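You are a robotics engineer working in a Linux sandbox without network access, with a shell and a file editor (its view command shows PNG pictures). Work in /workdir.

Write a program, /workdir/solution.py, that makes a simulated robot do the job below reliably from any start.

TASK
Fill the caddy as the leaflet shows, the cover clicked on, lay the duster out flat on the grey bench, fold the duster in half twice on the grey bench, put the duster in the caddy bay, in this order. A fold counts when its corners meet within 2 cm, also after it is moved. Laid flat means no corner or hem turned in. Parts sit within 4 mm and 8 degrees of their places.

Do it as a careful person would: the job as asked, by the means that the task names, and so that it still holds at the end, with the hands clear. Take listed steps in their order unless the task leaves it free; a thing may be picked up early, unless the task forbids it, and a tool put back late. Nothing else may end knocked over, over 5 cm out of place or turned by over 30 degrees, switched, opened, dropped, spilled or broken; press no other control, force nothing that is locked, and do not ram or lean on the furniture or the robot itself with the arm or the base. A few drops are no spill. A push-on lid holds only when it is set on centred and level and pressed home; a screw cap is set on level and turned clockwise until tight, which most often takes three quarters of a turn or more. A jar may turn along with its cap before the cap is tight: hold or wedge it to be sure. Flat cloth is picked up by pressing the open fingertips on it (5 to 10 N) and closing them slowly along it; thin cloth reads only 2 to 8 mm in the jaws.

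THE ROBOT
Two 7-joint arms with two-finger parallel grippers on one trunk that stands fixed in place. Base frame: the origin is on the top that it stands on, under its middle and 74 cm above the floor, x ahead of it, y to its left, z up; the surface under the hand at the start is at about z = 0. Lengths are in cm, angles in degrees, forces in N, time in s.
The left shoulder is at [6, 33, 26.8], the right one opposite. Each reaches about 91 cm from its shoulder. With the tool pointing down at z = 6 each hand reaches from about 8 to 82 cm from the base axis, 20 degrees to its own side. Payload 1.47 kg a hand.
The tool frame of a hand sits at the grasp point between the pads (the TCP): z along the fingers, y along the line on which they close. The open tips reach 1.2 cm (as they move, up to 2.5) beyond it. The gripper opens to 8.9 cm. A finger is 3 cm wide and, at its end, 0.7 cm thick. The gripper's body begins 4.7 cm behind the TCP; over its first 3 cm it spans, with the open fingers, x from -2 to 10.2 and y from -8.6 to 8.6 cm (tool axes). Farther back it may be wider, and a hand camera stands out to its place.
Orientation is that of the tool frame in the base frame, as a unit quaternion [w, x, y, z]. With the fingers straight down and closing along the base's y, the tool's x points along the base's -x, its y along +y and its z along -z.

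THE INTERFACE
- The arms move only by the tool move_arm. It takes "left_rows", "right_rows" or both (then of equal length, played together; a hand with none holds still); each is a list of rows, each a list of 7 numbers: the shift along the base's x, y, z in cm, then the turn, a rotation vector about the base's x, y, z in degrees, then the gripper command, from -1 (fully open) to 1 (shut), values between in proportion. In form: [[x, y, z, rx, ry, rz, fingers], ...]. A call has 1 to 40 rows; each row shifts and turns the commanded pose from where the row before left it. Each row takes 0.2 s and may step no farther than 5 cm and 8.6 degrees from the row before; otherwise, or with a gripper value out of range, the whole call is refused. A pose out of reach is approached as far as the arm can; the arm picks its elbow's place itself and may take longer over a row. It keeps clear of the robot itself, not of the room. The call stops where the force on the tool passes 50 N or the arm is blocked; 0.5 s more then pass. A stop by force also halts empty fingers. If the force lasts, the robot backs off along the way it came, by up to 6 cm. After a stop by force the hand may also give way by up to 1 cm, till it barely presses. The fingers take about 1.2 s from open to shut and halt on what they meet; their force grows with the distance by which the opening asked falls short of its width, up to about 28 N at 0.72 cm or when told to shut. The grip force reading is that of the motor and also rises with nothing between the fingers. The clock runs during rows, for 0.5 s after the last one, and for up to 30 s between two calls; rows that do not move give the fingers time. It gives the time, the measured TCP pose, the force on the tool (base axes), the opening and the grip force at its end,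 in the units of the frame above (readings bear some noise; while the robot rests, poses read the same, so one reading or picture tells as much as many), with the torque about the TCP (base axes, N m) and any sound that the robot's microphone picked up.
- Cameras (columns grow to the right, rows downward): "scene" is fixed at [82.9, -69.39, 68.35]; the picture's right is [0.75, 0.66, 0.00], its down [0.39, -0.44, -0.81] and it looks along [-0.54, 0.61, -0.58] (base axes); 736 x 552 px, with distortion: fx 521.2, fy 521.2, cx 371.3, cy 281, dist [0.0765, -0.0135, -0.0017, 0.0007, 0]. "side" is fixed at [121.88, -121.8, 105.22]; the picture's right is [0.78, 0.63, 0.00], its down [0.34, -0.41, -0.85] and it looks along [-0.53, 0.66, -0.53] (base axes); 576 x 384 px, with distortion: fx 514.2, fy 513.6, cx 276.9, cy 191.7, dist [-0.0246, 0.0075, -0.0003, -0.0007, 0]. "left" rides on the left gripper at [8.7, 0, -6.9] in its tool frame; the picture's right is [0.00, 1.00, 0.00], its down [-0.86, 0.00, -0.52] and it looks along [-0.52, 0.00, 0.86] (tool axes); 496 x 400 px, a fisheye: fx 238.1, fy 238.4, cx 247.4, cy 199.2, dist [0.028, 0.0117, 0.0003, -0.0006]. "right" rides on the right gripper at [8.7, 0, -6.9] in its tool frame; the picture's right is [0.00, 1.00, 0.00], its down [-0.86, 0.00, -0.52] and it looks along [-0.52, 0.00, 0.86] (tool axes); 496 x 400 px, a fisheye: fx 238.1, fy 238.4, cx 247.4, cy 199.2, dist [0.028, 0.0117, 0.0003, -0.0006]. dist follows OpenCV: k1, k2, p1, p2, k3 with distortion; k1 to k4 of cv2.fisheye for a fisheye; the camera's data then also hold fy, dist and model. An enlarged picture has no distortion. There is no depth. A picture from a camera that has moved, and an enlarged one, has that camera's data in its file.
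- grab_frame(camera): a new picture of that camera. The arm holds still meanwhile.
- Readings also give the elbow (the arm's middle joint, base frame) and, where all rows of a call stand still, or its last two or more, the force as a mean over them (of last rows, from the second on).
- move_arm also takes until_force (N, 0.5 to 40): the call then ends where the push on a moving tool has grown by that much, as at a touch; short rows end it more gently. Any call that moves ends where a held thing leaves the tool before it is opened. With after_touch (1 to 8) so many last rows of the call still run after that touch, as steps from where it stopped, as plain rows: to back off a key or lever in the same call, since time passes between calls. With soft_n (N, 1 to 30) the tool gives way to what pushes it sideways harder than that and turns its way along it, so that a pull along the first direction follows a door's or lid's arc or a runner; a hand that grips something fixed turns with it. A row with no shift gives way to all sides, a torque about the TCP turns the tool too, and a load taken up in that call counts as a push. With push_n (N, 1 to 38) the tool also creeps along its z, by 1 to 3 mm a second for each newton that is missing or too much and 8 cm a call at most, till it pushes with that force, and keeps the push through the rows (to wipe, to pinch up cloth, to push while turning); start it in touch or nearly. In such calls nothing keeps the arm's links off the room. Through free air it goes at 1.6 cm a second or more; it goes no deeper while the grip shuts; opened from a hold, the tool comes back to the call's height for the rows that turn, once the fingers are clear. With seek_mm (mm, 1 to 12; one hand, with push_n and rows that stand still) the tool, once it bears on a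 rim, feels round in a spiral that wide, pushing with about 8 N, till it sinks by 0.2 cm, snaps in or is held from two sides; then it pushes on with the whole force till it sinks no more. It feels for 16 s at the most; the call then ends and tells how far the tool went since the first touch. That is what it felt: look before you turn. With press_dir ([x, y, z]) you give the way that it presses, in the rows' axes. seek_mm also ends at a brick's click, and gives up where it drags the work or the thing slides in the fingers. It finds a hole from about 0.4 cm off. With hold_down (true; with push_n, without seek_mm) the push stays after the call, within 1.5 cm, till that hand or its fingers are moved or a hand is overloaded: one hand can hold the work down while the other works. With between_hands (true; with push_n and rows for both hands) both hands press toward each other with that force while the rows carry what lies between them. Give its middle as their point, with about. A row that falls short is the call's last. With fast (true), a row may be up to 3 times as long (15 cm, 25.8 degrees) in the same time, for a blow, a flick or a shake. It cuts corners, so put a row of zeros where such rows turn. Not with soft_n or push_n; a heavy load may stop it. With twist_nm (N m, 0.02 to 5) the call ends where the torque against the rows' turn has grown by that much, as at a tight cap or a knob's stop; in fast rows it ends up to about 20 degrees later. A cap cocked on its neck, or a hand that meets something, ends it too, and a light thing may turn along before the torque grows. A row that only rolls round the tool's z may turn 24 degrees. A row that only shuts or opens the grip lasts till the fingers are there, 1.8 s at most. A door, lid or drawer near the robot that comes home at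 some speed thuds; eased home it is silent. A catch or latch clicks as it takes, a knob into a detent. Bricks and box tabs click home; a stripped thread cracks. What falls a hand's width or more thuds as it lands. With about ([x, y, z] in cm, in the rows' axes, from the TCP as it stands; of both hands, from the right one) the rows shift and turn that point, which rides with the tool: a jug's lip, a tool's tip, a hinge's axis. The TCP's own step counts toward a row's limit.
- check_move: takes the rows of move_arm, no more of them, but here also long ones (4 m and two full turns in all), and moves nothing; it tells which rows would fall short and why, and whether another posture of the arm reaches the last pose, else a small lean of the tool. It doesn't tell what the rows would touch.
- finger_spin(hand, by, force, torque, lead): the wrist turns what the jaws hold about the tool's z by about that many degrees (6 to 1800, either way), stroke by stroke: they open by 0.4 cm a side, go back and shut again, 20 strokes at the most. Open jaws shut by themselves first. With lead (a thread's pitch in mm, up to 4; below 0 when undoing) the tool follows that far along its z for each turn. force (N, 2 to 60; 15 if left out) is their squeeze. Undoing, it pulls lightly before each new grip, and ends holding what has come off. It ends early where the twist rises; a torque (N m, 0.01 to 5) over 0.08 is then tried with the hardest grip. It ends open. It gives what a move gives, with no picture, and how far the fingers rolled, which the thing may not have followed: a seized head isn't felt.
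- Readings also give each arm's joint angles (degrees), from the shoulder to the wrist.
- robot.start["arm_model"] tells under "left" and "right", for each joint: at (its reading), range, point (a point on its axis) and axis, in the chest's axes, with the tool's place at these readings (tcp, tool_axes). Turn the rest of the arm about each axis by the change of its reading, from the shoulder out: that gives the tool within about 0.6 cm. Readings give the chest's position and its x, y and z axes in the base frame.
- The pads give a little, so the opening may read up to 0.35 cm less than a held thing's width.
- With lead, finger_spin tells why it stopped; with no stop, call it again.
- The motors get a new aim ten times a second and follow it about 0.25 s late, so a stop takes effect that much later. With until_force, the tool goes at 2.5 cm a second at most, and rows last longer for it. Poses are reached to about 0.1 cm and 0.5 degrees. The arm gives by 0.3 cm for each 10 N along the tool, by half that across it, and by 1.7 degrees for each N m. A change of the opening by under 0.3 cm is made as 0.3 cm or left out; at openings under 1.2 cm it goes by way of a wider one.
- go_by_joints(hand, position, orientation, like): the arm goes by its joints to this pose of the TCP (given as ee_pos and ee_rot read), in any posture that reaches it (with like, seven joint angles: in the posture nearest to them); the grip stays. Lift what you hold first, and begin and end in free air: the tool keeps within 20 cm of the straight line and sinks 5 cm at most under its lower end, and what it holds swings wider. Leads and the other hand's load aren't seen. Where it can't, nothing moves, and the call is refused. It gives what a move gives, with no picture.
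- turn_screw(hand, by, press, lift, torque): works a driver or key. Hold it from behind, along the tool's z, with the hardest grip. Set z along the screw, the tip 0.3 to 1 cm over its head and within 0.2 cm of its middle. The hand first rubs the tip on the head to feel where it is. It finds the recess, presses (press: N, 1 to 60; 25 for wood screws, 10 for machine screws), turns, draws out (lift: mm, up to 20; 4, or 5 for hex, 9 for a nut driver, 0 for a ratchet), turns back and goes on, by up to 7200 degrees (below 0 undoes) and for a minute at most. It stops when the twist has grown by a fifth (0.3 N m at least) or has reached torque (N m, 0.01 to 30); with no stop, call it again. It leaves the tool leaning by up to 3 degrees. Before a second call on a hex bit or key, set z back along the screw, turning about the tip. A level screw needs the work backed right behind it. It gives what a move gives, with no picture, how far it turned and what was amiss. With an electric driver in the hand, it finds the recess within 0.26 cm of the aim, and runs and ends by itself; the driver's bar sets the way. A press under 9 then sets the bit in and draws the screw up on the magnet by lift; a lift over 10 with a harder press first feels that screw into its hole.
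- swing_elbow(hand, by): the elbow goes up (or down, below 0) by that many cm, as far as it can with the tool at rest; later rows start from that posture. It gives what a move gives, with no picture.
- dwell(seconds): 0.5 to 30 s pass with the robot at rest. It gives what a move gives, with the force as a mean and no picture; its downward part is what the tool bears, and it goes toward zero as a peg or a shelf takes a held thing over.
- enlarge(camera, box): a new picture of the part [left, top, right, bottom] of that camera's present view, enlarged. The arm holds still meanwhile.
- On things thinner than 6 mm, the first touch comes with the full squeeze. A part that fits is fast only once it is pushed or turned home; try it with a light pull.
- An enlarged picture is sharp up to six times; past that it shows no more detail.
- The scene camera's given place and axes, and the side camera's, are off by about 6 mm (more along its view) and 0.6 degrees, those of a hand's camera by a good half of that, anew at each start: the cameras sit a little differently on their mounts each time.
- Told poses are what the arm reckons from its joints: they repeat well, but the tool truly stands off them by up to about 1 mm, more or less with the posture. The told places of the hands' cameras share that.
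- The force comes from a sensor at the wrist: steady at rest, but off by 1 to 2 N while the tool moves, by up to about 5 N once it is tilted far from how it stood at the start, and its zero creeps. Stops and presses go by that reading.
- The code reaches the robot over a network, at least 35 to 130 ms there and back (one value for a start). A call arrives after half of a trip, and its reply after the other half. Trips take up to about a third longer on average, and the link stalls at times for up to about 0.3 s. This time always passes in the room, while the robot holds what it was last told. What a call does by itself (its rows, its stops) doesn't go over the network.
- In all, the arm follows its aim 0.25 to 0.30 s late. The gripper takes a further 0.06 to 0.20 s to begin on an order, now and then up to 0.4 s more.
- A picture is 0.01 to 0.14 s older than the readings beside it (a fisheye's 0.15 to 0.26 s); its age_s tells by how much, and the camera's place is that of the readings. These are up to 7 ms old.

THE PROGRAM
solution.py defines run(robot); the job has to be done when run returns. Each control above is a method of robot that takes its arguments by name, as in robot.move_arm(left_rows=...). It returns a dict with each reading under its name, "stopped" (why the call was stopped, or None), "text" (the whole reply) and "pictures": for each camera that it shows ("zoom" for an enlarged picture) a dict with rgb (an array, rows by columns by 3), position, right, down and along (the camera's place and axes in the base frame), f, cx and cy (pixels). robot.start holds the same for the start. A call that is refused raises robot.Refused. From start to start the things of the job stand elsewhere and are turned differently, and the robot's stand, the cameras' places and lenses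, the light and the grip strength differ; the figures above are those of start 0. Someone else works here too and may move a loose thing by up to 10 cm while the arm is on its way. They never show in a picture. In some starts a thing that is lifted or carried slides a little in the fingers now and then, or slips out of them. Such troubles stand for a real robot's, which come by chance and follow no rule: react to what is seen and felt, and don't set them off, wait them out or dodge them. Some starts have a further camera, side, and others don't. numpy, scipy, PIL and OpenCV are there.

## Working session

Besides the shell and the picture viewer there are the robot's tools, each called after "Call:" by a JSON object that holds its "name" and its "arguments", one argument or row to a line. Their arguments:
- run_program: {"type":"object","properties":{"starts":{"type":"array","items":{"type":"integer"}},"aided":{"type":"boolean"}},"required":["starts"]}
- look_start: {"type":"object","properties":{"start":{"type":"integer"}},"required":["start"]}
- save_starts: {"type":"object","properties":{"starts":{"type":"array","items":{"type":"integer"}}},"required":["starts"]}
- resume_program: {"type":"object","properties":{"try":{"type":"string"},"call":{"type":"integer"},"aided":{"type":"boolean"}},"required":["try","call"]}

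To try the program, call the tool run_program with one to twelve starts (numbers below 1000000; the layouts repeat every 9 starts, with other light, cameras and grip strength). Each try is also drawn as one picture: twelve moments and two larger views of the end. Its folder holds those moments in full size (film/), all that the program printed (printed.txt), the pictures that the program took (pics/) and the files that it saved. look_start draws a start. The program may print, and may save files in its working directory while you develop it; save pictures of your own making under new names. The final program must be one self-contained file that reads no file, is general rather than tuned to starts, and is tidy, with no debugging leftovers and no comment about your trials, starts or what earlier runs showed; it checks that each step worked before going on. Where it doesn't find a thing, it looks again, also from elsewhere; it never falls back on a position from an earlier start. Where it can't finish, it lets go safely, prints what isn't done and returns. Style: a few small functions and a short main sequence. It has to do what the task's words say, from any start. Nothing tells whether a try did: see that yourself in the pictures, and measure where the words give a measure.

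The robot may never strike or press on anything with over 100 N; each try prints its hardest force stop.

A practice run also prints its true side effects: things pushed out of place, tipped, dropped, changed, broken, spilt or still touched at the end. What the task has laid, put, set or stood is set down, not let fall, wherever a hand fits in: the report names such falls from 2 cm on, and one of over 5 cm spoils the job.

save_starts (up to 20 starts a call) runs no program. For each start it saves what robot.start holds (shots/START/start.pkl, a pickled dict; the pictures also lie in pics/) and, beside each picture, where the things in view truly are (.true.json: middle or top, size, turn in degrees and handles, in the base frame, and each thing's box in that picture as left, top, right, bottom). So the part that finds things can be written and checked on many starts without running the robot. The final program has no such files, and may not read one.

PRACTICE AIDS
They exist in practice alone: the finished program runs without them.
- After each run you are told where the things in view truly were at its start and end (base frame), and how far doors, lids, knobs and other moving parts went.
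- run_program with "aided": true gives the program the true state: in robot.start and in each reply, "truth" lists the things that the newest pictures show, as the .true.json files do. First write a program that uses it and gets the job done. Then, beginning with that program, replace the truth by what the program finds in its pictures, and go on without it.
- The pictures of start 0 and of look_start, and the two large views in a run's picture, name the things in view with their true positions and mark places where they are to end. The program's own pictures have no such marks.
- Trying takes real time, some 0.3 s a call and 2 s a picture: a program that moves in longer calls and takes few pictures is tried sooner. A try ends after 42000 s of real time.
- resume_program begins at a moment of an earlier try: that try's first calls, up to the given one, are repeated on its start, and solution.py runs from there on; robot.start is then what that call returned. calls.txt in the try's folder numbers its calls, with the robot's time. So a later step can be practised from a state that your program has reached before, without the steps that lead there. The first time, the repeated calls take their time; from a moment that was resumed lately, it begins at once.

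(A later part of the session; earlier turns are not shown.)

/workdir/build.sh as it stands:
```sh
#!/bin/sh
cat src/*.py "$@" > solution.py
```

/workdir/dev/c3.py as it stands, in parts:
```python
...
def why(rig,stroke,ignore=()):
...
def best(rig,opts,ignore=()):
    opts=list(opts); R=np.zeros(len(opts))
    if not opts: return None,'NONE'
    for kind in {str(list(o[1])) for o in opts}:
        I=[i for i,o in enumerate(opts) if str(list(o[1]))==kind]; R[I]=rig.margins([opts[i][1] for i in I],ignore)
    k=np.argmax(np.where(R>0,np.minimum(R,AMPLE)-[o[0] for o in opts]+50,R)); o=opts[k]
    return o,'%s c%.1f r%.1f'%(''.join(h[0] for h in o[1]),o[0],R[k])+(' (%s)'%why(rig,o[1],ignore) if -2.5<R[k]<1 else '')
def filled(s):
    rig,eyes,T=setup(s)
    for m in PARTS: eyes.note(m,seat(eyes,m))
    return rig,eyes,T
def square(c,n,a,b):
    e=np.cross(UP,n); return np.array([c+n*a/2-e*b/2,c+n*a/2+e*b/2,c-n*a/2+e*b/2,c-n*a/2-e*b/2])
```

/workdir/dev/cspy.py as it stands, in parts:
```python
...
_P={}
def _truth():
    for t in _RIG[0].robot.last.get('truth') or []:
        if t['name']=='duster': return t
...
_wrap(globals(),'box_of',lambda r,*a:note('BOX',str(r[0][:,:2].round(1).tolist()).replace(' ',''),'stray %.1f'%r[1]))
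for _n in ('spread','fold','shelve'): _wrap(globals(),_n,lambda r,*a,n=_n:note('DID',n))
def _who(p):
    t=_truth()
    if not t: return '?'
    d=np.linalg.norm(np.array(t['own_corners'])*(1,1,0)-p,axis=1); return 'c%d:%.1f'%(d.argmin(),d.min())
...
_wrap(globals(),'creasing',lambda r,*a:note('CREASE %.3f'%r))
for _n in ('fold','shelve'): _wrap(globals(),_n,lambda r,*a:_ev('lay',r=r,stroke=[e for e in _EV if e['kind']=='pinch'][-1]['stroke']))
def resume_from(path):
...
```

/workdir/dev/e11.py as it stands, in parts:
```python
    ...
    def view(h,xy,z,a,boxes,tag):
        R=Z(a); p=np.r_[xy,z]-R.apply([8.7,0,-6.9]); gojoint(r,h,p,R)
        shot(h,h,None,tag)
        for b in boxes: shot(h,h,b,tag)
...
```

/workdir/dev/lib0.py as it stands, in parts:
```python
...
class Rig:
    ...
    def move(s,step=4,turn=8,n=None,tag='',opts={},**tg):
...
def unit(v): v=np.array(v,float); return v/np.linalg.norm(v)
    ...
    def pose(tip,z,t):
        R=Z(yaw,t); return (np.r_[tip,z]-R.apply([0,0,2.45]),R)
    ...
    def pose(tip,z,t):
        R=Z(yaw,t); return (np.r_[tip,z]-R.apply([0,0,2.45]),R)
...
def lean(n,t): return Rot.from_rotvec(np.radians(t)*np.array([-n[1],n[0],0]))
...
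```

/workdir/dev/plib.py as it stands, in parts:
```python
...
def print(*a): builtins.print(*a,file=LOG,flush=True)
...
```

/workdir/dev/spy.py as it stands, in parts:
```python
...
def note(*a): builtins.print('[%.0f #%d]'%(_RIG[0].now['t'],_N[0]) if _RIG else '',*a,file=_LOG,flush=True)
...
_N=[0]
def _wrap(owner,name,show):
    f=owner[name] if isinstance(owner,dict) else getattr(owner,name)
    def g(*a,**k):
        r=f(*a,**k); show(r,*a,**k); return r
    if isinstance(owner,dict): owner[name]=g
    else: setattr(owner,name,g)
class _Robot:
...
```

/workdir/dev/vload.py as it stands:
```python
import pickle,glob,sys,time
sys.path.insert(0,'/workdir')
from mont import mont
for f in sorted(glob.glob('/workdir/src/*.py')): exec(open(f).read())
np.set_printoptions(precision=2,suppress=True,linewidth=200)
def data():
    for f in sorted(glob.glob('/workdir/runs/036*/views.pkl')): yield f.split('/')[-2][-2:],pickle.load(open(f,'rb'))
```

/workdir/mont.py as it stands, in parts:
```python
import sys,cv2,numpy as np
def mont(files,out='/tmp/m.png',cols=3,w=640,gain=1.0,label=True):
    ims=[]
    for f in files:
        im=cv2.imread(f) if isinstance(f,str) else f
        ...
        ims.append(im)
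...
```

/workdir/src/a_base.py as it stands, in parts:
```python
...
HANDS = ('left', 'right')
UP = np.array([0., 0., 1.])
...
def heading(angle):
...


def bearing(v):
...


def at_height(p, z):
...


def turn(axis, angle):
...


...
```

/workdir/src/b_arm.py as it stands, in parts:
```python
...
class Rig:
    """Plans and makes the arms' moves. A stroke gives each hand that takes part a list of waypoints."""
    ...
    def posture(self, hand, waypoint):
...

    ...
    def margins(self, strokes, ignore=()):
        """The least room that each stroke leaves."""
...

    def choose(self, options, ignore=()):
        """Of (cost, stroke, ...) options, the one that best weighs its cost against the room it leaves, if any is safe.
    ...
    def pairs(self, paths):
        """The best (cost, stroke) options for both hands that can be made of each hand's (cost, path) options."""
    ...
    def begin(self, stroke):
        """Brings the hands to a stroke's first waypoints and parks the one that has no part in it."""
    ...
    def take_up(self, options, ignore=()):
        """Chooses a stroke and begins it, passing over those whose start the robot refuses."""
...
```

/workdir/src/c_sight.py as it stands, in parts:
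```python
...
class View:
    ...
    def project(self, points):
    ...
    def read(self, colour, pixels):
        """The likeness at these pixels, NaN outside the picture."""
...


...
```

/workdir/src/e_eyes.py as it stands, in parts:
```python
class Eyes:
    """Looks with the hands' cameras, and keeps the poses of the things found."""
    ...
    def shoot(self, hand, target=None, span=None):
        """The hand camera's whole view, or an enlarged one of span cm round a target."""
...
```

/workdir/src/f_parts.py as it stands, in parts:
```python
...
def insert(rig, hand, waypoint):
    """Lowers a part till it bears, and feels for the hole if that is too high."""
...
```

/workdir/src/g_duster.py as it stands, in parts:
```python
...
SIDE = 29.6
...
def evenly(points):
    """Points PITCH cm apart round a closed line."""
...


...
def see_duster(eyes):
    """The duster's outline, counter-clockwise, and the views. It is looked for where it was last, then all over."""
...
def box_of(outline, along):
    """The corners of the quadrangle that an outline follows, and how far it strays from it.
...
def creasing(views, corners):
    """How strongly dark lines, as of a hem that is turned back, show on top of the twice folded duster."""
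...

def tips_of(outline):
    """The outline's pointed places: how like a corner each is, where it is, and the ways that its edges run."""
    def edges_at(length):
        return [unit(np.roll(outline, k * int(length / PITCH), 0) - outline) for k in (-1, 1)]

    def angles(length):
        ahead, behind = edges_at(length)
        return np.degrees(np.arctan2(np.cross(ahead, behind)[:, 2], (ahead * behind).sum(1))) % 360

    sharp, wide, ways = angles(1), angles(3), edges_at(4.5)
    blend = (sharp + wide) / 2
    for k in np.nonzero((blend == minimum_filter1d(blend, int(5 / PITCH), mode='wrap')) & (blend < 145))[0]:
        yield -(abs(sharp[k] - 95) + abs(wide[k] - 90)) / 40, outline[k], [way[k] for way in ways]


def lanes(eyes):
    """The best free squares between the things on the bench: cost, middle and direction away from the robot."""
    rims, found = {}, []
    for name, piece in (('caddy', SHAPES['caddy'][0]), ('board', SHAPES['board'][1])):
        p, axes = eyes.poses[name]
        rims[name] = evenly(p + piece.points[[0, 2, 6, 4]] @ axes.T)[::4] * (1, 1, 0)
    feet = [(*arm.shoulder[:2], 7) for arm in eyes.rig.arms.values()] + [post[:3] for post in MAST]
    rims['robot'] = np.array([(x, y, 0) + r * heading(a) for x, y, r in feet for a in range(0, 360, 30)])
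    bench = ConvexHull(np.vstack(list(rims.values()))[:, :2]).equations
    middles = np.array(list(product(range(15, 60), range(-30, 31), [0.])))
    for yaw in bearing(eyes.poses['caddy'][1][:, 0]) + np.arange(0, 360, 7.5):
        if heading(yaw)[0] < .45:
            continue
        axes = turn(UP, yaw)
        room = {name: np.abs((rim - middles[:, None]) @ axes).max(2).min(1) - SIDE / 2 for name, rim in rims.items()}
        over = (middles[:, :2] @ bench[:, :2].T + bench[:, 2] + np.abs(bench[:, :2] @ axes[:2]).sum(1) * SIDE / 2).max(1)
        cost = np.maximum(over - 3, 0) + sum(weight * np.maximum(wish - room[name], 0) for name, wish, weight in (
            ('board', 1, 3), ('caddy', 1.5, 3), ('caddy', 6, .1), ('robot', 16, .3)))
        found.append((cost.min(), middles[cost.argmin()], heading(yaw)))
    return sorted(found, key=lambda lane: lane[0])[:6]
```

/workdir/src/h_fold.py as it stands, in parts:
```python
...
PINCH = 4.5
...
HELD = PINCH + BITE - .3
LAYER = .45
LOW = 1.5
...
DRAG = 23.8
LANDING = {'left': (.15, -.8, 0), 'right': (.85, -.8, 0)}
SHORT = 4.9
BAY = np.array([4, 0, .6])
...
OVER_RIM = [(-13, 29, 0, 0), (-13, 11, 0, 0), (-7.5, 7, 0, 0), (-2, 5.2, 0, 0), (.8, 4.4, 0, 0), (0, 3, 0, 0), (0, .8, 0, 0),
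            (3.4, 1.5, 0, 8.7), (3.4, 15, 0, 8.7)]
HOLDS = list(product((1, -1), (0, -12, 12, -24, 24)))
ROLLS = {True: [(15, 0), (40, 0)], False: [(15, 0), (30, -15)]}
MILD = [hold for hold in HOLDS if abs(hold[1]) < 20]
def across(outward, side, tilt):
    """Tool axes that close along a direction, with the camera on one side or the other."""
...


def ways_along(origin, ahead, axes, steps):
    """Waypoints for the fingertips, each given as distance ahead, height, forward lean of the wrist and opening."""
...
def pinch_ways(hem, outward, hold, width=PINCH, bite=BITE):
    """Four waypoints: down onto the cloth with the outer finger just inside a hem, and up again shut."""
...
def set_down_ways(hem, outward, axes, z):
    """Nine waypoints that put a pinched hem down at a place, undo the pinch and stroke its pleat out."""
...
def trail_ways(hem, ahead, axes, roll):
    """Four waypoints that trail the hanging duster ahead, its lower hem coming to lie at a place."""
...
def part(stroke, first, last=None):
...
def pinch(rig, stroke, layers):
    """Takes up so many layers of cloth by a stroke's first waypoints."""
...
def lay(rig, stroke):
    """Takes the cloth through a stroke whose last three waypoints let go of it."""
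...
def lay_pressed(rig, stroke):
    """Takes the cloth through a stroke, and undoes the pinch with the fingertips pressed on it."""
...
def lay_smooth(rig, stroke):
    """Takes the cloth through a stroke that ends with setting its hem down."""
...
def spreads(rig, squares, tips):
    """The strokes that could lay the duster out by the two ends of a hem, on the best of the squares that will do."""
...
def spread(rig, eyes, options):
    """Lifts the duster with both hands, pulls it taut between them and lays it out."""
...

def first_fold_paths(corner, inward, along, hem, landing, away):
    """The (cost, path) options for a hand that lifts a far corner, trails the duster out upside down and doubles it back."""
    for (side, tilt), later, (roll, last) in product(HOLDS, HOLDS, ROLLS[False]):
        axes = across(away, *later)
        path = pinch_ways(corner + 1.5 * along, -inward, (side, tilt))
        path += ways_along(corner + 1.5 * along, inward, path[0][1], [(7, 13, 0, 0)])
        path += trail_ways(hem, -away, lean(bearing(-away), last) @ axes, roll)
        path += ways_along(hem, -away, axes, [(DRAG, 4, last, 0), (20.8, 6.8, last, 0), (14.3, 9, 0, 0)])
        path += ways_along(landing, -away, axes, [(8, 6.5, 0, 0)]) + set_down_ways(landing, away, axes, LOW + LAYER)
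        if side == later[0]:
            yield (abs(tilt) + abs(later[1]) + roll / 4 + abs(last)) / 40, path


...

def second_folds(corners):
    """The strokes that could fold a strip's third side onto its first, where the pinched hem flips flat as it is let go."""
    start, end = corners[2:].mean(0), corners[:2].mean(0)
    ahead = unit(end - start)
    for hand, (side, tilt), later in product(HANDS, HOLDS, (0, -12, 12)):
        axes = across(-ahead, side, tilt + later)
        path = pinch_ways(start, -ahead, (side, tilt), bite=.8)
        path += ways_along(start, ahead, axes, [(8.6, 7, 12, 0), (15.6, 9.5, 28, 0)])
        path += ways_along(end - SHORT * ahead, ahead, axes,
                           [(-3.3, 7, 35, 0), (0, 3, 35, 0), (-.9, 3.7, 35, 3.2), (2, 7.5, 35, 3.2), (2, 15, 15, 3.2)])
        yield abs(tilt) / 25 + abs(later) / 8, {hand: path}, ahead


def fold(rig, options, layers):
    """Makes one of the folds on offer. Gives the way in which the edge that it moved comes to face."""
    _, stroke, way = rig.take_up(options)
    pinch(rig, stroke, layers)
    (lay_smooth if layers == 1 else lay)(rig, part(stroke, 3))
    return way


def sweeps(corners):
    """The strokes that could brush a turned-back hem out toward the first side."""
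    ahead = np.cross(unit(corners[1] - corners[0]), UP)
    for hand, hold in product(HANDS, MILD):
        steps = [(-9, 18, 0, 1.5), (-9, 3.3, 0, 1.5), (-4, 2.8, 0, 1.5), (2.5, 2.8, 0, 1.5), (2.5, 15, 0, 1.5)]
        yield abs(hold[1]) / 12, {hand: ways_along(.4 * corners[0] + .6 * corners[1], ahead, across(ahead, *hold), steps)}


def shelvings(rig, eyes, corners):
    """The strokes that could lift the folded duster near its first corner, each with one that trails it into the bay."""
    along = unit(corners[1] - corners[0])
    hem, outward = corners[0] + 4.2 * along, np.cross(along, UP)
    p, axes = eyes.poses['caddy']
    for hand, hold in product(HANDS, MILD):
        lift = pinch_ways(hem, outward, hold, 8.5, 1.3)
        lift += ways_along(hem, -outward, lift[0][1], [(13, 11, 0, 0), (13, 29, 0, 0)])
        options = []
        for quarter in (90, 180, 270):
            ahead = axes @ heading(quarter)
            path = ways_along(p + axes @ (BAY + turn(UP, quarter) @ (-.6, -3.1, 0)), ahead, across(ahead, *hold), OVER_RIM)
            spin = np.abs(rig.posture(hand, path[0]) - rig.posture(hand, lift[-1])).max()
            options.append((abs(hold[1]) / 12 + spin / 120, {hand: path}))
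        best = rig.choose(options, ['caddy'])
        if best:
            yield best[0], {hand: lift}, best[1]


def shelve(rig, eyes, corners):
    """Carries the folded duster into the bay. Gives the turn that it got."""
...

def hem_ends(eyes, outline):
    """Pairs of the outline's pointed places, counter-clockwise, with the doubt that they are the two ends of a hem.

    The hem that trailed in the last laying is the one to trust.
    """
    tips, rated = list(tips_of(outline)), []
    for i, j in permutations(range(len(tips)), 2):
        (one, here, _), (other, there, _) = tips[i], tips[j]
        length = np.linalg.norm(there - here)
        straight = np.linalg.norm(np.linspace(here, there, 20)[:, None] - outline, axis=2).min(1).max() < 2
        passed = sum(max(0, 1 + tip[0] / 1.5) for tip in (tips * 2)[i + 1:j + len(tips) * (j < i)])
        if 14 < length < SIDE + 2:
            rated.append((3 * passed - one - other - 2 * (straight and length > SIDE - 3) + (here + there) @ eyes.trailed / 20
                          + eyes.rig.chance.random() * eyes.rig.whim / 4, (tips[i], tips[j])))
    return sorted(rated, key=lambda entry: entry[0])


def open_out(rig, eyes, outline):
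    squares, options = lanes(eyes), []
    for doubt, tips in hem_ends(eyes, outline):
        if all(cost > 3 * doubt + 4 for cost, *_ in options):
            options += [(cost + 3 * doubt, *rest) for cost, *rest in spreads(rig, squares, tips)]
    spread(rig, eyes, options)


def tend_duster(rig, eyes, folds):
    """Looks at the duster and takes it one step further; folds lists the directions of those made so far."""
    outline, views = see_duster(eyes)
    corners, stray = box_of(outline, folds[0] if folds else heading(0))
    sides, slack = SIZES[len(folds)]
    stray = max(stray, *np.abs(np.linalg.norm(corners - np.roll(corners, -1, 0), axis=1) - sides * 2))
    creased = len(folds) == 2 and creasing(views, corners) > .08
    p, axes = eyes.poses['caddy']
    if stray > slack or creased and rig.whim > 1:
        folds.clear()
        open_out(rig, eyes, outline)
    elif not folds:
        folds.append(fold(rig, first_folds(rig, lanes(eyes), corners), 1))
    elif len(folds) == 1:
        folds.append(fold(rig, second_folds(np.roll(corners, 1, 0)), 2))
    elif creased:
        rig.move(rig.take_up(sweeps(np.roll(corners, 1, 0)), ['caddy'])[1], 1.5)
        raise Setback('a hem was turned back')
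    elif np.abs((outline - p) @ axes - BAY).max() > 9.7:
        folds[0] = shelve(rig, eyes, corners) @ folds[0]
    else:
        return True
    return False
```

```bash
cd /workdir
cp -r src dev/src_055
python3 - <<'E'
import re
p='src/g_duster.py'; s=open(p).read()
s=s.replace('''def tips_of(outline):''','''def corner_near(view, guess, ahead, outward):
    """Where a corner that lies flat near a guess is, its two edges facing these ways."""
    steps = np.arange(-4, 4, .1)[:, None]
    for way, other in ((ahead, outward), (outward, ahead)):
        band = guess + .3 * UP + steps * way + steps[10:25, None] * other
        guess = guess + (8 * np.mean(view.read('yellow', view.project(band)) > .5) - 4) * way
    return guess


def tips_of(outline):''')
open(p,'w').write(s)
p='src/h_fold.py'; s=open(p).read()
a=s.index('def first_fold_paths'); b=s.index('def second_folds')
s=s[:a]+'''def first_fold_paths(corner, inward, along, hem, away):
    """The (cost, path) options for a hand that lifts a far corner, trails the duster out upside down and doubles it back."""
    for (side, tilt), later, (roll, last) in product(HOLDS, HOLDS, ROLLS[False]):
        axes = across(away, *later)
        path = pinch_ways(corner + 1.5 * along, -inward, (side, tilt))
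        path += ways_along(corner + 1.5 * along, inward, path[0][1], [(7, 13, 0, 0)])
        path += trail_ways(hem, -away, lean(bearing(-away), last) @ axes, roll)
        path += ways_along(hem, -away, axes, [(DRAG, 4, last, 0), (20.8, 6.8, last, 0), (14.3, 9, 0, 0), (9, 7.5, 0, 0)])
        if side == later[0]:
            yield (abs(tilt) + abs(later[1]) + roll / 4 + abs(last)) / 40, path + set_down_ways(hem, away, axes, LOW + LAYER)


def first_folds(rig, squares, corners):
    """The strokes that could fold the flat duster."""
    options = []
    for cost, place, away in squares:
        far = np.roll(corners, -np.argmax((corners + np.roll(corners, -1, 0)) @ away), 0)
        hem, aside = place + 12.8 * away, (np.linalg.norm(far[1] - far[0]) / 2 - 1.55) * np.cross(UP, away)
        if len(options) < 80:
            paths = {hand: list(first_fold_paths(far[k], unit(far[3 - k] - far[k]), unit(far[1 - k] - far[k]), hem + side * aside, away))
                     for hand, side, k in zip(HANDS, (1, -1), (1, 0))}
            options += [(cost + extra, stroke, hem, away, aside) for extra, stroke in rig.pairs(paths)]
    return options


def fold_once(rig, eyes, corners):
    """Folds the flat duster, looking on the way where its lower corners lie. Gives the way that the hems face."""
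    _, stroke, hem, away, aside = rig.take_up(first_folds(rig, lanes(eyes), corners))
    pinch(rig, stroke, 1)
    rig.move(part(stroke, 3, 13), 1.5, LAYER / 2)
    left, right = (corner_near(eyes.shoot(hand), hem + side * SIDE / 2 * unit(aside), away, side * unit(aside))
                   for hand, side in zip(HANDS, (1, -1)))
    if abs(np.linalg.norm(left - right) - SIDE) < 1.5:
        hem, aside = (left + right) / 2, unit(left - right) * np.linalg.norm(aside)
    lay_smooth(rig, {hand: set_down_ways(hem + side * aside + turn(UP, bearing(away)) @ LANDING[hand], away,
                                         stroke[hand][-1][1], LOW + LAYER) for hand, side in zip(HANDS, (1, -1))})
    return away


'''+s[b:]
a=s.index('def fold(rig'); b=s.index('def sweeps')
s=s[:a]+'''def fold_again(rig, corners):
    """Folds the strip. Gives the way that the end which it moved comes to face."""
    _, stroke, way = rig.take_up(second_folds(np.roll(corners, 1, 0)))
    pinch(rig, stroke, 2)
    lay(rig, part(stroke, 3))
    return way


'''+s[b:]
s=s.replace("fold(rig, first_folds(rig, lanes(eyes), corners), 1)","fold_once(rig, eyes, corners)").replace("fold(rig, second_folds(np.roll(corners, 1, 0)), 2)","fold_again(rig, corners)")
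s=s.replace("LANDING = {'left': (.15, -.8, 0), 'right': (.85, -.8, 0)}","LANDING = {'left': (-.6, -.7, 0), 'right': (-.2, -.7, 0)}")
s=s.replace("steps = [(-9, 18, 0, 1.5), (-9, 3.3, 0, 1.5), (-4, 2.8, 0, 1.5),","steps = [(-12, 18, 0, 1.5), (-12, 3.8, 0, 1.5), (-8, 3, 0, 1.5),")
open(p,'w').write(s)
E
cat dev/pl.py; grep -E "BOX" runs/055_start102/log.txt | tail -2;  grep -E "BOX" runs/055_start102/log.txt | sed -n 6,8p
```

```text
exec(open('/workdir/dev/vload.py').read())
import json
TR={'bottle':'pump bottle','cover':'pump cover','black marker':'slim black marker','orange marker':'slim orange marker','eraser':'red eraser','caddy':'cleaning caddy','board':'small parts board'}
def setup(s):
    st=pickle.load(open(f'/workdir/shots/{s}/start.pkl','rb'))
    class R: start=st
    rig=Rig(R); eyes=Eyes.__new__(Eyes); eyes.rig=rig; eyes.poses={}
    T={}
    for f in glob.glob(f'/workdir/shots/{s}/pics/*.true.json'):
        j=json.load(open(f)); j=j if isinstance(j,list) else j.get('things',j)
        T.update({x['name']:x for x in j})
    for k,n in TR.items(): t=T[n]; eyes.note(k,(at_height(t['centre'],t['foot_top_z'][0]),turn(UP,t['yaw'])))
    return rig,eyes,T
if __name__=='__main__':
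  for s in (0,2,3):
    rig,eyes,T=setup(s); out=[]
    for n in PARTS:
        t0=time.time(); ig=(n,'caddy',PARTS[n].onto)
        try:
            c,st,h=rig.choose(transfers(rig,n,eyes.poses[n],seat(eyes,n)),ig); A=st[h][2][1]
            out.append(f"{n[:3]} {h[0]} z{st[h][4][0][2]-PARTS[n].grip:.0f} t{np.degrees(np.arccos(-A[2,2])):.0f} r{rig.margins([st],ig)[0]:.1f} {time.time()-t0:.1f}s |")
        except Setback: out.append(n+' NONE')
        eyes.note(n,seat(eyes,n))
    print(s,*out)
[2218 #861] BOX [[27.9,-8.1],[50.0,12.9],[39.3,23.3],[17.9,2.7]] stray 0.7
[2242 #874] BOX [[27.9,-8.1],[49.9,13.0],[39.2,23.3],[17.8,2.7]] stray 0.7
[977 #405] BOX [[28.3,-8.4],[49.7,13.0],[39.0,23.5],[17.7,2.3]] stray 0.6
[1013 #425] BOX [[28.4,-8.3],[38.9,2.4],[27.6,12.1],[17.9,2.2]] stray 0.5
[1030 #435] BOX [[28.5,-8.2],[39.1,2.7],[27.6,12.2],[17.9,2.5]] stray 0.5
```

```bash
cd /workdir; ./build.sh; cat > /tmp/t.py <<'E'
exec(open('/workdir/dev/c3.py').read())
for s in (2,3):
  rig,eyes,T=filled(s)
  print([(round(c,1),p[:2],round(bearing(a))) for c,p,a in lanes(eyes)])
  for C in ([[27.9,-8.1],[50.0,12.9],[39.3,23.3],[17.9,2.7]],[[28.3,-8.4],[49.7,13.0],[39.0,23.5],[17.7,2.3]]):
    c=np.c_[C,np.zeros(4)]
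    opts=list(second_folds(np.roll(c,1,0)))
    R=[(rig.margins([o[1]])[0],o) for o in opts]; R.sort(key=lambda r:-r[0])
    for r,o in R[:4]: print(s,'%.1f'%r,list(o[1]),'%.1f'%o[0],why(rig,o[1]))
    print(' sweep',best(rig,sweeps(np.roll(np.c_[[[28.4,-8.3],[38.9,2.4],[27.6,12.1],[17.9,2.2]],np.zeros(4)],1,0)),['caddy'])[1])
E
python3 /tmp/t.py
```

```text
[(np.float64(2.8), array([31.,  9.]), -60), (np.float64(2.8), array([31.,  9.]), 30), (np.float64(2.8), array([32.,  9.]), 37), (np.float64(2.8), array([32.,  9.]), -53), (np.float64(3.0), array([35.,  7.]), -45), (np.float64(3.0), array([29., 13.]), 45)]
2 0.5 ['left'] 0.0 lblac 0.5@2 lbott 0.9@2 lcove 1.3@2
2 0.5 ['left'] 1.5 lblac 0.5@2 lbott 0.9@2 lcove 1.3@2
2 0.5 ['left'] 1.5 lblac 0.5@2 lbott 0.9@2 lcove 1.3@2
2 -0.3 ['left'] 0.5 lbott -0.3@2 lcove 0.1@2 lwr 0.6@2
 sweep l c0.0 r4.5
2 0.6 ['left'] 0.0 lbott 0.6@2 lblac 0.7@2 lcove 1.0@2
2 0.6 ['left'] 1.5 lbott 0.6@2 lblac 0.7@2 lcove 1.0@2
2 0.6 ['left'] 1.5 lbott 0.6@2 lblac 0.7@2 lcove 1.0@2
2 -0.3 ['right'] 2.0 rbott -0.3@2 rmast -0.0@9 rcove 0.1@2
 sweep l c0.0 r4.5
[(np.float64(3.0), array([35.,  7.]), -45), (np.float64(3.0), array([29., 13.]), 45), (np.float64(4.5), array([32., 10.]), 37), (np.float64(4.5), array([32., 10.]), -53), (np.float64(4.8), array([22., 16.]), 23), (np.float64(4.8), array([23., 15.]), 15)]
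3 0.5 ['left'] 0.0 lblac 0.5@2 lbott 0.9@2 lcove 1.3@2
3 0.5 ['left'] 1.5 lblac 0.5@2 lbott 0.9@2 lcove 1.3@2
3 0.5 ['left'] 1.5 lblac 0.5@2 lbott 0.9@2 lcove 1.3@2
3 -0.3 ['left'] 0.5 lbott -0.3@2 lcove 0.1@2 lwr 0.5@2
 sweep l c1.0 r-1.0 (lboar -1.0@3 lbeh 8.0@0 lmiss 9.0@0)
3 0.6 ['left'] 0.0 lbott 0.6@2 lblac 0.7@2 lcove 1.0@2
3 0.6 ['left'] 1.5 lbott 0.6@2 lblac 0.7@2 lcove 1.0@2
3 0.6 ['left'] 1.5 lbott 0.6@2 lblac 0.7@2 lcove 1.0@2
3 -0.3 ['right'] 2.0 rbott -0.3@2 rmast -0.0@9 rcove 0.1@2
 sweep l c1.0 r-1.0 (lboar -1.0@3 lbeh 8.0@0 lmiss 9.0@0)
```

```bash
cd /workdir; cat > /tmp/t.py <<'E'
exec(open('/workdir/dev/c3.py').read())
for s in (2,3,8,0):
  rig,eyes,T=filled(s)
  L=lanes(eyes)
  for lane in L[:6 if s in(2,3) else 2]:
    c,p,a=lane
    strip=square(p+6.3*a,a,15,30)
    o=first_folds(rig,[lane],square(p,a,29.6,29.6))
    print(s,round(c,1),p[:2],round(bearing(a)),'F1',best(rig,o)[1],'| F2',best(rig,second_folds(np.roll(strip,1,0)))[1])
E
python3 /tmp/t.py; sed -i "s/('caddy', 6, .1)/('caddy', 6, .5)/" src/g_duster.py; ./build.sh; echo; python3 /tmp/t.py
```

```text
2 2.8 [31.  9.] -60 F1 lr c3.0 r2.2 | F2 l c0.0 r2.9
2 2.8 [31.  9.] 30 F1 lr c4.2 r1.9 | F2 r c0.0 r3.3
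2 2.8 [32.  9.] 37 F1 lr c4.2 r2.5 | F2 r c0.0 r3.9
2 2.8 [32.  9.] -53 F1 lr c3.3 r2.1 | F2 l c0.5 r2.4
2 3.0 [35.  7.] -45 F1 lr c3.8 r2.5 | F2 l c0.0 r2.2
2 3.0 [29. 13.] 45 F1 NONE | F2 r c0.0 r2.2
3 3.0 [35.  7.] -45 F1 lr c3.8 r2.5 | F2 l c0.0 r2.2
3 3.0 [29. 13.] 45 F1 NONE | F2 r c0.0 r2.2
3 4.5 [32. 10.] 37 F1 lr c5.9 r2.4 | F2 r c0.0 r3.9
3 4.5 [32. 10.] -53 F1 lr c5.8 r2.5 | F2 l c0.0 r0.9 (lblac 0.9@2 lboar 1.3@7 leras 3.6@2)
3 4.8 [22. 16.] 23 F1 NONE | F2 r c0.5 r3.0
3 4.8 [23. 15.] 15 F1 NONE | F2 r c0.0 r2.3
8 2.5 [34. 10.] -8 F1 lr c3.2 r2.3 | F2 l c0.0 r4.2
8 2.6 [35. 10.] 0 F1 lr c3.4 r2.3 | F2 l c0.0 r4.1
0 1.2 [36.  0.] 0 F1 lr c1.3 r2.1 | F2 r c0.0 r5.2
0 1.6 [35. -2.] 7 F1 lr c2.1 r2.6 | F2 r c0.0 r4.3

2 3.8 [24. 13.] 37 F1 NONE | F2 r c0.5 r1.9
2 3.8 [24. 13.] -53 F1 lr c5.2 r2.1 | F2 l c0.5 r1.9
2 3.9 [23. 13.] 45 F1 NONE | F2 r c1.0 r0.4 (rblac 0.4@7 arms 0.8@2 rstr 1.6@1)
2 3.9 [23. 13.] -45 F1 lr c5.4 r0.8 (lbeh 0.8@8 lj4 1.1@9 lblac 2.1@2) | F2 l c0.0 r1.8
2 4.2 [27. 12.] -60 F1 lr c5.1 r1.8 | F2 l c0.5 r2.2
2 4.2 [27. 12.] 30 F1 NONE | F2 r c0.0 r3.5
3 4.8 [22. 16.] 23 F1 NONE | F2 r c0.5 r3.0
3 4.8 [29. 13.] -45 F1 lr c6.7 r2.0 | F2 l c0.5 r-0.2 (lblac -0.2@2 lbott 1.0@2 lcove 1.4@1)
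3 4.8 [29. 13.] 45 F1 NONE | F2 r c0.0 r2.2
3 4.8 [22. 15.] 15 F1 NONE | F2 r c0.5 r3.8
3 5.1 [20. 17.] -60 F1 NONE | F2 l c2.5 r-1.3 (lmast -1.3@9 lboar -0.3@7 arms 4.7@9)
3 5.1 [20. 17.] 30 F1 NONE | F2 r c0.5 r0.0 (arms 0.0@2 rstr 2.7@1 relz 4.0@2)
8 2.6 [35. 10.] 0 F1 lr c3.4 r2.3 | F2 l c0.0 r4.1
8 2.8 [34. 10.] -8 F1 lr c3.5 r2.3 | F2 l c0.0 r4.2
0 1.2 [36.  0.] 0 F1 lr c1.3 r2.1 | F2 r c0.0 r5.2
0 1.6 [35. -2.] 7 F1 lr c2.1 r2.6 | F2 r c0.0 r4.3
```

```bash
cd /workdir; sed -i "s/('caddy', 6, .5)/('caddy', 6, .1)/" src/g_duster.py; python3 - <<'E'
p='src/h_fold.py'; s=open(p).read()
s=s.replace('''        if len(options) < 80:
            paths = {hand: list(first_fold_paths''','''        if len(options) < 120:
            strip = place + [(0, -16, 0), (15, -16, 0), (15, 16, 0), (0, 16, 0)] @ turn(UP, bearing(away)).T
            cost += 3 * (rig.choose(second_folds(strip)) is None)
            paths = {hand: list(first_fold_paths''')
s=s.replace("(2.5, 2.8, 0, 1.5), (2.5, 15, 0, 1.5)]","(.5, 2.8, 0, 1.5), (.5, 15, 0, 1.5)]")
a=s.index('def shelvings'); b=s.index('def hem_ends')
s=s[:a]+'''def carries(rig, cost, hand, lift, paths):
    """The option, if any is safe, of a lifting stroke and the best of some strokes to go on with."""
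    now = rig.posture(hand, lift[-1])
    best = rig.choose([(cost + np.abs(rig.posture(hand, path[0]) - now).max() / 120, {hand: path}) for path in paths], ['caddy'])
    return [(best[0], {hand: lift}, best[1])] if best else []


def carry(rig, eyes, options, layers):
    """Lifts the duster with one hand and lays it down elsewhere. Gives the turn that it got."""
    _, lift, onward = rig.take_up(options, ['caddy'])
    pinch(rig, lift, layers)
    rig.move(part(lift, 3), 1.5, LAYER / 2)
    rig.begin(onward)
    hand, = lift
    eyes.duster = at_height(onward[hand][-5][0], 0)
    lay_pressed(rig, onward)
    return onward[hand][0][1] @ lift[hand][0][1].T


def shelvings(rig, eyes, corners):
    """The ways to lift the folded duster near its first corner and trail it into the bay."""
    along = unit(corners[1] - corners[0])
    hem, outward = corners[0] + 4.2 * along, np.cross(along, UP)
    p, axes = eyes.poses['caddy']
    frames = [axes @ turn(UP, quarter) for quarter in (90, 180, 270)]
    for hand, hold in product(HANDS, MILD):
        lift = pinch_ways(hem, outward, hold, 8.5, 1.3)
        lift += ways_along(hem, -outward, lift[0][1], [(13, 11, 0, 0), (13, 29, 0, 0)])
        yield from carries(rig, abs(hold[1]) / 12, hand, lift, [
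            ways_along(p + axes @ BAY + frame @ (-.6, -3.1, 0), frame[:, 0], across(frame[:, 0], *hold), OVER_RIM) for frame in frames])


def hauls(rig, eyes, outline, loose):
    """The ways to lift the top layer alone, best by a loose corner, so that the duster falls open, and trail it over the bench."""
    (_, place, away), *_ = lanes(eyes)
    for (like, corner, (along, inward)), hand, hold in product(tips_of(outline), HANDS, MILD):
        lift = pinch_ways(corner + 2.2 * along, -inward, hold, min(3 + rig.whim / 2, PINCH), .8)
        lift += ways_along(corner, inward, lift[0][1], [(7, 33, 0, 0)])
        yield from carries(rig, abs(hold[1]) / 12 - like + np.linalg.norm(corner - loose) / 10, hand, lift, [
            ways_along(place, ahead, across(ahead, side, 0), TRAIL)
            for ahead in (turn(UP, 30) @ away, turn(UP, -30) @ away) for side in (1, -1)])


'''+s[b:]
s=s.replace("shelve(rig, eyes, corners) @","carry(rig, eyes, shelvings(rig, eyes, corners), 4) @")
s=s.replace("HOLDS = list","TRAIL = [(-2, 36, 0, 0), (-8, 32, 0, 0), (3, 17, 0, 0), (15, 2, 0, 0), (15, -.3, 0, 0), (17, 1.5, 0, 4), (17, 15, 0, 4)]\nHOLDS = list")
a=s.index('def open_out'); b=s.index('def tend_duster')
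s=s[:a]+'''def open_out(rig, eyes, outline, loose, folded):
    """Spreads the duster with both hands or, if it is folded or out of their reach, shakes it out with one."""
    squares, options = lanes(eyes), []
    for doubt, tips in hem_ends(eyes, outline):
        if not folded and all(cost > 3 * doubt + 4 for cost, *_ in options):
            options += [(cost + 3 * doubt, *rest) for cost, *rest in spreads(rig, squares, tips)]
    if options:
        spread(rig, eyes, options)
    else:
        carry(rig, eyes, hauls(rig, eyes, outline, loose), 1)


'''+s[b:]
s=s.replace('''        folds.clear()
        open_out(rig, eyes, outline)
''','''        open_out(rig, eyes, outline, corners[0], bool(folds))
        folds.clear()
''')
open(p,'w').write(s)
E
./build.sh; cat > /tmp/t.py <<'E'
exec(open('/workdir/dev/c3.py').read())
for s in (2,3,8,0):
  rig,eyes,T=filled(s); eyes.trailed=np.zeros(3)
  L=lanes(eyes); c,p,a=L[0]
  t=time.time(); o,w=best(rig,first_folds(rig,L,square(p,a,29.6,29.6))); print(s,'F1',w,round(bearing(o[3])),'%.1fs'%(time.time()-t))
  P,A=eyes.poses['caddy']
  for name,C in (('bay',square(at_height(P+A@BAY,0),A[:,1],14,14)),('strip',square(p+7*a,a,15,30))):
    t=time.time(); O=list(hauls(rig,eyes,evenly(C),C[0])); o,w=best(rig,O,['caddy']); print('  haul',name,len(O),w,o and why(rig,o[2],['caddy']),'%.1fs'%(time.time()-t))
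E
python3 /tmp/t.py
```

```text
2 F1 lr c3.0 r2.2 -60 3.7s
  haul bay 48 l c0.6 r2.2 lbeh 0.5@1 lwr 5.5@4 lj7 6.4@1 3.3s
  haul strip 48 l c0.6 r5.4 lbeh 0.5@1 lwr 5.5@4 lj4 8.9@2 3.3s
3 F1 lr c3.8 r2.5 -45 3.4s
  haul bay 48 l c0.6 r2.2 lbeh 1.8@1 lwr 6.9@4 lstr 8.5@6 3.3s
  haul strip 48 r c0.4 r2.4 rblac 4.4@4 reras 5.2@4 rstr 6.2@0 3.4s
8 F1 lr c3.2 r2.3 -8 4.6s
  haul bay 48 l c0.8 r3.8 lbeh 2.1@1 lwr 5.3@4 lmiss 9.0@0 3.4s
  haul strip 48 r c0.3 r6.2 rstr 3.5@6 relz 5.8@5 rbeh 7.2@1 3.4s
0 F1 lr c1.3 r2.1 0 5.1s
  haul bay 48 l c0.7 r2.2 lbeh 4.0@1 lstr 5.9@6 lelz 7.9@5 3.5s
  haul strip 48 r c0.3 r5.9 rbeh 4.0@1 rstr 5.9@6 relz 7.9@5 3.6s
```

```bash
cd /workdir; python3 - <<'E'
p='dev/cspy.py'; s=open(p).read()
s=s.replace("for _n in ('spread','fold','shelve'):","for _n in ('spread','fold_once','fold_again','carry'):").replace("for _n in ('fold','shelve'):","for _n in ('fold_once','fold_again','carry'):")
s+='''_wrap(globals(),'corner_near',lambda r,v,g,*a:note('CORNER',g[:2],r[:2],_who(r)))
_SN=[]; _SC={}; _EYES=[]
_wrap(Eyes,'__init__',lambda r,s,*a:_EYES.append(s))
def _jpg(rgb,w=400): return cv2.imencode('.jpg',cv2.resize(rgb[...,::-1],(w,w*rgb.shape[0]//rgb.shape[1]),interpolation=cv2.INTER_AREA))[1]
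def snap(rig,tag,hands,scene=True,span=16):
    T=[rig.pose(h)[0]+2.4*rig.pose(h)[1][:,2] for h in hands]
    for h,t in zip(hands,T):
        _SN.append((tag,_N[0],h,_jpg(_EYES[0].shoot(h,t-UP,span).picture['rgb']))); _VIEWS.pop()
    if scene:
        P=rig.robot.start['pictures'].get('scene') or rig.robot.grab_frame(camera='scene')['pictures']['scene']
        d=np.mean(T,0)-P['position']; z=d@P['along']; c=np.array([P['cx']+P['f']*(d@P['right'])/z,P['cy']+P['f']*(d@P['down'])/z]); r=P['f']*(6+16*len(hands))/2/z
        c=np.clip(c,r,np.array(P['rgb'].shape[1::-1])-1-r)
        _SN.append((tag,_N[0],'scene',_jpg(rig.robot.enlarge(camera='scene',box=np.r_[c-r,c+r].astype(int).tolist())['pictures']['zoom']['rgb'],500)))
    t=_truth(); note('SNAP',tag,*[x.round(1) for x in T],t and str(np.round(t['own_corners'],1).tolist()).replace(' ',''))
    pickle.dump(_SN,open('snaps.pkl','wb'))
'''
open(p,'w').write(s)
E
cat > dev/s9.py <<'E'

# ---- study: set-down and carry variants, then a haul
_S=dict(tag=None,carries=0,after=0,spreads=0); _P['names']=('VAR',); VAR=''
def _hash(): return int(abs(_RIG[0].robot.start['pictures']['scene']['position'][0])*100)
_play=Rig.play
def play(s,rows,**how):
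    r=_play(s,rows,**how); hands=list(rows)
    if _S['tag'] and s.pose(hands[0])[0][2]<9.5: snap(s,_S['tag'],hands,scene=_S['tag'][0]!='s')
    return r
Rig.play=play
APPROACH={'V0':lambda z:[(-1,z+1.5,0,0),(0,z,0,0)],'V1':lambda z:[(-.8,z+1.8,-30,0),(0,z-.4,-30,0),(0,z-.4,0,0)],'V2':lambda z:[(.5,z+2,0,0),(-.2,z-.4,0,0)]}
def set_down_ways(hem, outward, axes, z):
    return ways_along(hem - HELD * outward, outward, axes, APPROACH[_S['v']](z)+
                      [(0, -.3, 0, 0), (2.3, z, 0, 5), (2.3, 5, 0, 5), (-3.2, 5, 0, 1.3), (-3.2, .2, 0, 1.3), (0, .5, 0, 7.7), (0, 15, 0, 7.7)])
_smooth=lay_smooth
def lay_smooth(rig,stroke):
    _S['tag']=_S['next']
    try: _smooth(rig,stroke)
    finally: _S['tag']=None
_open=open_out
def open_out(*a):
    _S['spreads']+=1; _S['v']='V0'; _S['next']='sV0' if _S['spreads']==2 else None; _open(*a)
_once=fold_once
def fold_once(rig,*a):
    global VAR
    VAR=_S['v']='V%d'%(1+(_hash()+rig.whim)%2); _S['next']='f'+VAR; return _once(rig,*a)
END=[(0, .8, 0, 0), (3.4, 1.5, 0, 8.7), (3.4, 15, 0, 8.7)]
CARRY={'A':(0,2.2,-2.2,[(-11.5,11),(-6,7),(-1,5.6),(1.8,5),(0,2.4)]),
       'B':(1,1.3,-1,[(-12.5,11),(-7,7),(-3,4.8),(.6,2.8),(0,2)]),
       'C':(0,1.3,-1.3,[(-12.3,11),(-6.8,7),(-1.3,5.2),(1.8,4.2),(0,2.2)])}
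def shelvings(rig, eyes, corners):
    global VAR
    VAR='ABC'[(_hash()//2+_S['carries'])%3]; spine,bite,at,comb=CARRY[VAR]; note('CARRY',VAR); _S['next']='c%d%s'%(_S['carries'],VAR)
    along = unit(corners[1] - corners[0]) if not spine else unit(corners[2]-corners[3]); sg=1-2*spine
    hem, outward = corners[3*spine] + 4.2 * along, sg*np.cross(along, UP)
    p, axes = eyes.poses['caddy']; steps=[(comb[0][0],29,0,0)]+[(*c,0,0) for c in comb]+END
    frames = [axes @ turn(UP, quarter) for quarter in (90, 180, 270)]
    for hand, hold in product(HANDS, MILD):
        lift = pinch_ways(hem, outward, hold, 8.5, bite)
        lift += ways_along(hem, -outward, lift[0][1], [(13, 11, 0, 0), (13, 29, 0, 0)])
        yield from carries(rig, abs(hold[1]) / 12, hand, lift, [
            ways_along(p + axes @ BAY + frame @ (at, -3.1*sg, 0), frame[:, 0], across(frame[:, 0], *hold), steps) for frame in frames])
_pressed=lay_pressed
def lay_pressed(rig,stroke):
    if len(stroke)==2: return _pressed(rig,stroke)
    _S['tag']=_S['next']; _S['carries']+=1
    try: _pressed(rig,stroke)
    finally: _S['tag']=None
_hauls=hauls
def hauls(*a): _S['next']=None; return _hauls(*a)
_tend=tend_duster
def tend_duster(rig,eyes,folds):
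    if not _S['carries']: return _tend(rig,eyes,folds)
    outline,views=see_duster(eyes); corners,stray=box_of(outline,folds[0] if folds else heading(0))
    if folds and _S['carries']<3 and rig.whim<2:
        creasing(views,corners); folds[0]=carry(rig,eyes,shelvings(rig,eyes,corners),4)@folds[0]; return False
    _S['after']+=not folds
    if _S['after']>2: return True
    open_out(rig,eyes,outline,corners[0],bool(folds)); folds.clear()
E
cat > dev/sv.py <<'E'
# montage of snaps: sv.py RUNGLOB TAGPREFIX CAMS [cols] [w] [slice]
import sys,glob,pickle,cv2,numpy as np
sys.path.insert(0,'/workdir'); from mont import mont
a=sys.argv; ims=[]; cols=int(a[4]) if len(a)>4 else 8; w=int(a[5]) if len(a)>5 else 200
for d in sum((sorted(glob.glob('/workdir/runs/'+g)) for g in a[1].split(',')),[]):
    try: S=pickle.load(open(d+'/snaps.pkl','rb'))
    except Exception: continue
    for cam in a[3]:
        import re
        L=[s for s in S if re.match(a[2],s[0]) and s[2][0]==cam]
        if len(a)>6: L=eval('L[%s]'%a[6]) if ':' in a[6] else [L[int(k)] for k in a[6].split(',') if int(k)<len(L)]
        for tag,n,c,j in L:
            im=cv2.imdecode(j,1); im=np.clip(im*(225/np.percentile(im,98)),0,255).astype(np.uint8); im=cv2.resize(im,(w,w),interpolation=cv2.INTER_AREA)
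            cv2.putText(im,'%s %s %s%d'%(d.split('start')[1],tag,cam,n),(2,12),0,.4,(0,255,0),1); ims.append(im)
mont(ims,cols=cols,w=w)
E
./build.sh dev/spy.py dev/cspy.py dev/s9.py; cat dev/vload.py; cat > /tmp/t.py <<'E'
import os; os.makedirs('/tmp/w',exist_ok=True); os.chdir('/tmp/w')
exec(open('/workdir/dev/mock.py').read())
for s in (0,2,3,8):
  _RIG.clear(); rig,eyes,T=filled(s); eyes.trailed=np.zeros(3)
  L=lanes(eyes); c,p,a=L[0]
  for v in ('V1','V2'):
    _S['v']=v; o,w=best(rig,first_folds(rig,L,square(p,a,29.6,29.6))); print(s,v,'F1',w)
  P,A=eyes.poses['caddy']
  for k in range(3):
    _S['carries']=k; O=list(shelvings(rig,eyes,square(p+7*a-7.4*np.cross(UP,a),a,14.8,14.8))); print(VAR,len(O),best(rig,O,['caddy'])[1])
E
python3 /tmp/t.py
```

```text
import pickle,glob,sys,time
sys.path.insert(0,'/workdir')
from mont import mont
for f in sorted(glob.glob('/workdir/src/*.py')): exec(open(f).read())
np.set_printoptions(precision=2,suppress=True,linewidth=200)
def data():
    for f in sorted(glob.glob('/workdir/runs/036*/views.pkl')): yield f.split('/')[-2][-2:],pickle.load(open(f,'rb'))Traceback (most recent call last):
  File "/tmp/t.py", line 4, in <module>
    _RIG.clear(); rig,eyes,T=filled(s); eyes.trailed=np.zeros(3)
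    ^^^^
NameError: name '_RIG' is not defined
```

```bash
cd /workdir; sed -i "2a for f in ('spy','cspy','s9'): exec(open('/workdir/dev/%s.py'%f).read())\nprint=builtins.print" /tmp/t.py; python3 /tmp/t.py
```

```text
0 V1 F1 NONE
0 V2 F1 lr c1.3 r2.1
C 6 l c1.0 r6.3
A 6 l c1.0 r6.3
B 4 l c0.4 r3.2
2 V1 F1 NONE
2 V2 F1 lr c3.0 r2.2
B 6 l c1.0 r3.9
C 6 l c0.6 r2.8
A 6 l c0.6 r2.8
3 V1 F1 NONE
3 V2 F1 lr c3.8 r2.5
B 6 l c1.0 r5.1
C 6 l c0.5 r5.9
A 6 l c0.5 r5.7
8 V1 F1 NONE
8 V2 F1 lr c3.2 r2.3
C 6 l c1.0 r6.1
A 6 l c1.0 r6.0
B 6 l c0.7 r5.3
```

```bash
cd /workdir; head -4 /tmp/t.py > /tmp/h.py; (cat /tmp/h.py; cat <<'E'
for s in (0,2,3,8):
  _RIG.clear(); rig,eyes,T=filled(s); eyes.trailed=np.zeros(3)
  L=lanes(eyes); c,p,a=L[0]
  _S['v']='V2'; o,w=best(rig,first_folds(rig,L,square(p,a,29.6,29.6)))
  for roll in (-15,-22,-30,-45):
    APPROACH['V1']=lambda z:[(-.8,z+1.8,roll,0),(0,z-.4,roll,0),(0,z-.4,0,0)]; _S['v']='V1'
    st={h:o[1][h][:13]+set_down_ways(o[2]+sd*o[4],o[3],o[1][h][-1][1],1.95) for h,sd in zip(HANDS,(1,-1))}
    print(s,roll,why(rig,st))
E
) > /tmp/t.py; python3 /tmp/t.py
```

```text
0 -15 lwr 0.9@14 rwr 0.9@14 lj4 2.1@9
0 -22 rj7 -2.3@14 lmiss -1.5@15 rmiss -1.5@15
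0 -30 rj7 -10.9@14 lmiss -2.6@13 rmiss -2.6@13
0 -45 rj7 -18.6@14 lmiss -1.9@13 rmiss -1.9@13
2 -15 lmiss -0.8@15 lwr 1.5@14 lblac 2.2@20
2 -22 lmiss -0.4@13 lwr 0.0@14 lblac 1.3@13
2 -30 lmiss -1.7@15 lblac 0.1@14 lwr 0.2@14
2 -45 lmiss -2.0@13 loran -0.8@13 lblac -0.7@14
3 -15 rmiss -0.5@15 lmiss -0.3@15 arms 2.5@5
3 -22 lmiss -0.3@13 lwr 1.9@14 arms 2.5@5
3 -30 lmiss -1.9@15 rmiss -0.5@15 lwr 1.5@13
3 -45 lmiss -2.3@13 rmiss -0.5@15 lwr 1.5@13
8 -15 lmiss -2.3@15 lwr -0.9@14 rmiss -0.3@13
8 -22 lmiss -3.0@20 lwr -1.6@13 lj4 2.3@9
8 -30 lmiss -5.8@15 lwr -1.3@15 rmiss -0.9@15
8 -45 lmiss -6.2@14 lwr -1.0@15 rmiss -0.9@15
```

```bash
cd /workdir; sed -i "s/'V%d'%(1+(_hash()+rig.whim)%2)/'V%d'%(2*(_hash()%3>0))/" dev/s9.py; sed -i "s/(_hash()\/\/2+/(_hash()\/\/3+/" dev/s9.py; ./build.sh dev/spy.py dev/cspy.py dev/s9.py; (cat /tmp/h.py; cat <<'E'
_RIG.clear(); rig,eyes,T=filled(0); eyes.trailed=np.zeros(3)
st=rig.robot.start
class M(Mock):
    def grab_frame(s,camera): return dict(s.now,pictures=st['pictures'],text='')
    def enlarge(s,camera,box): print('box',camera,box) if min(box)<0 else 0; return dict(s.now,pictures={'zoom':st['pictures'][camera]},text='')
rig.robot=_Robot(M(st)); poses=eyes.poses; eyes=Eyes(rig); eyes.poses=poses
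L=lanes(eyes); c,p,a=L[0]
print(fold_once(rig,eyes,square(p,a,29.6,29.6)))
rig.robot._r.hold=.9; print(fold_again(rig,square(p+7*a,a,15,30)))
rig.robot._r.hold=2
C=square(p+7*a-7.4*np.cross(UP,a),a,14.8,14.8)
for k in range(3): carry(rig,eyes,shelvings(rig,eyes,C),4)
open_out(rig,eyes,evenly(C),C[0],True)
C=square(p,a,29.6,29.6); open_out(rig,eyes,evenly(C),C[0],False)
print(len(_SN),[s[0] for s in _SN if s[2]=='scene'])
E
) > /tmp/t.py; python3 /tmp/t.py; cp /tmp/h.py dev/h9.py; cp /tmp/t.py dev/dry9.py; grep CORNER /tmp/w/log.txt
```

```text
[ 1. -0.  0.]
[-0. -1.  0.]
72 ['fV2', 'fV2', 'fV2', 'fV2', 'fV2', 'fV2', 'fV2', 'fV2', 'c0A', 'c0A', 'c0A', 'c0A', 'c0A', 'c1B', 'c1B', 'c1B', 'c1B', 'c1B', 'c2C', 'c2C', 'c2C', 'c2C', 'c2C']
[0 #21] CORNER [48.8 14.8] [44.8 10.8] ?
[0 #22] CORNER [ 48.8 -14.8] [ 44.8 -10.8] ?
```

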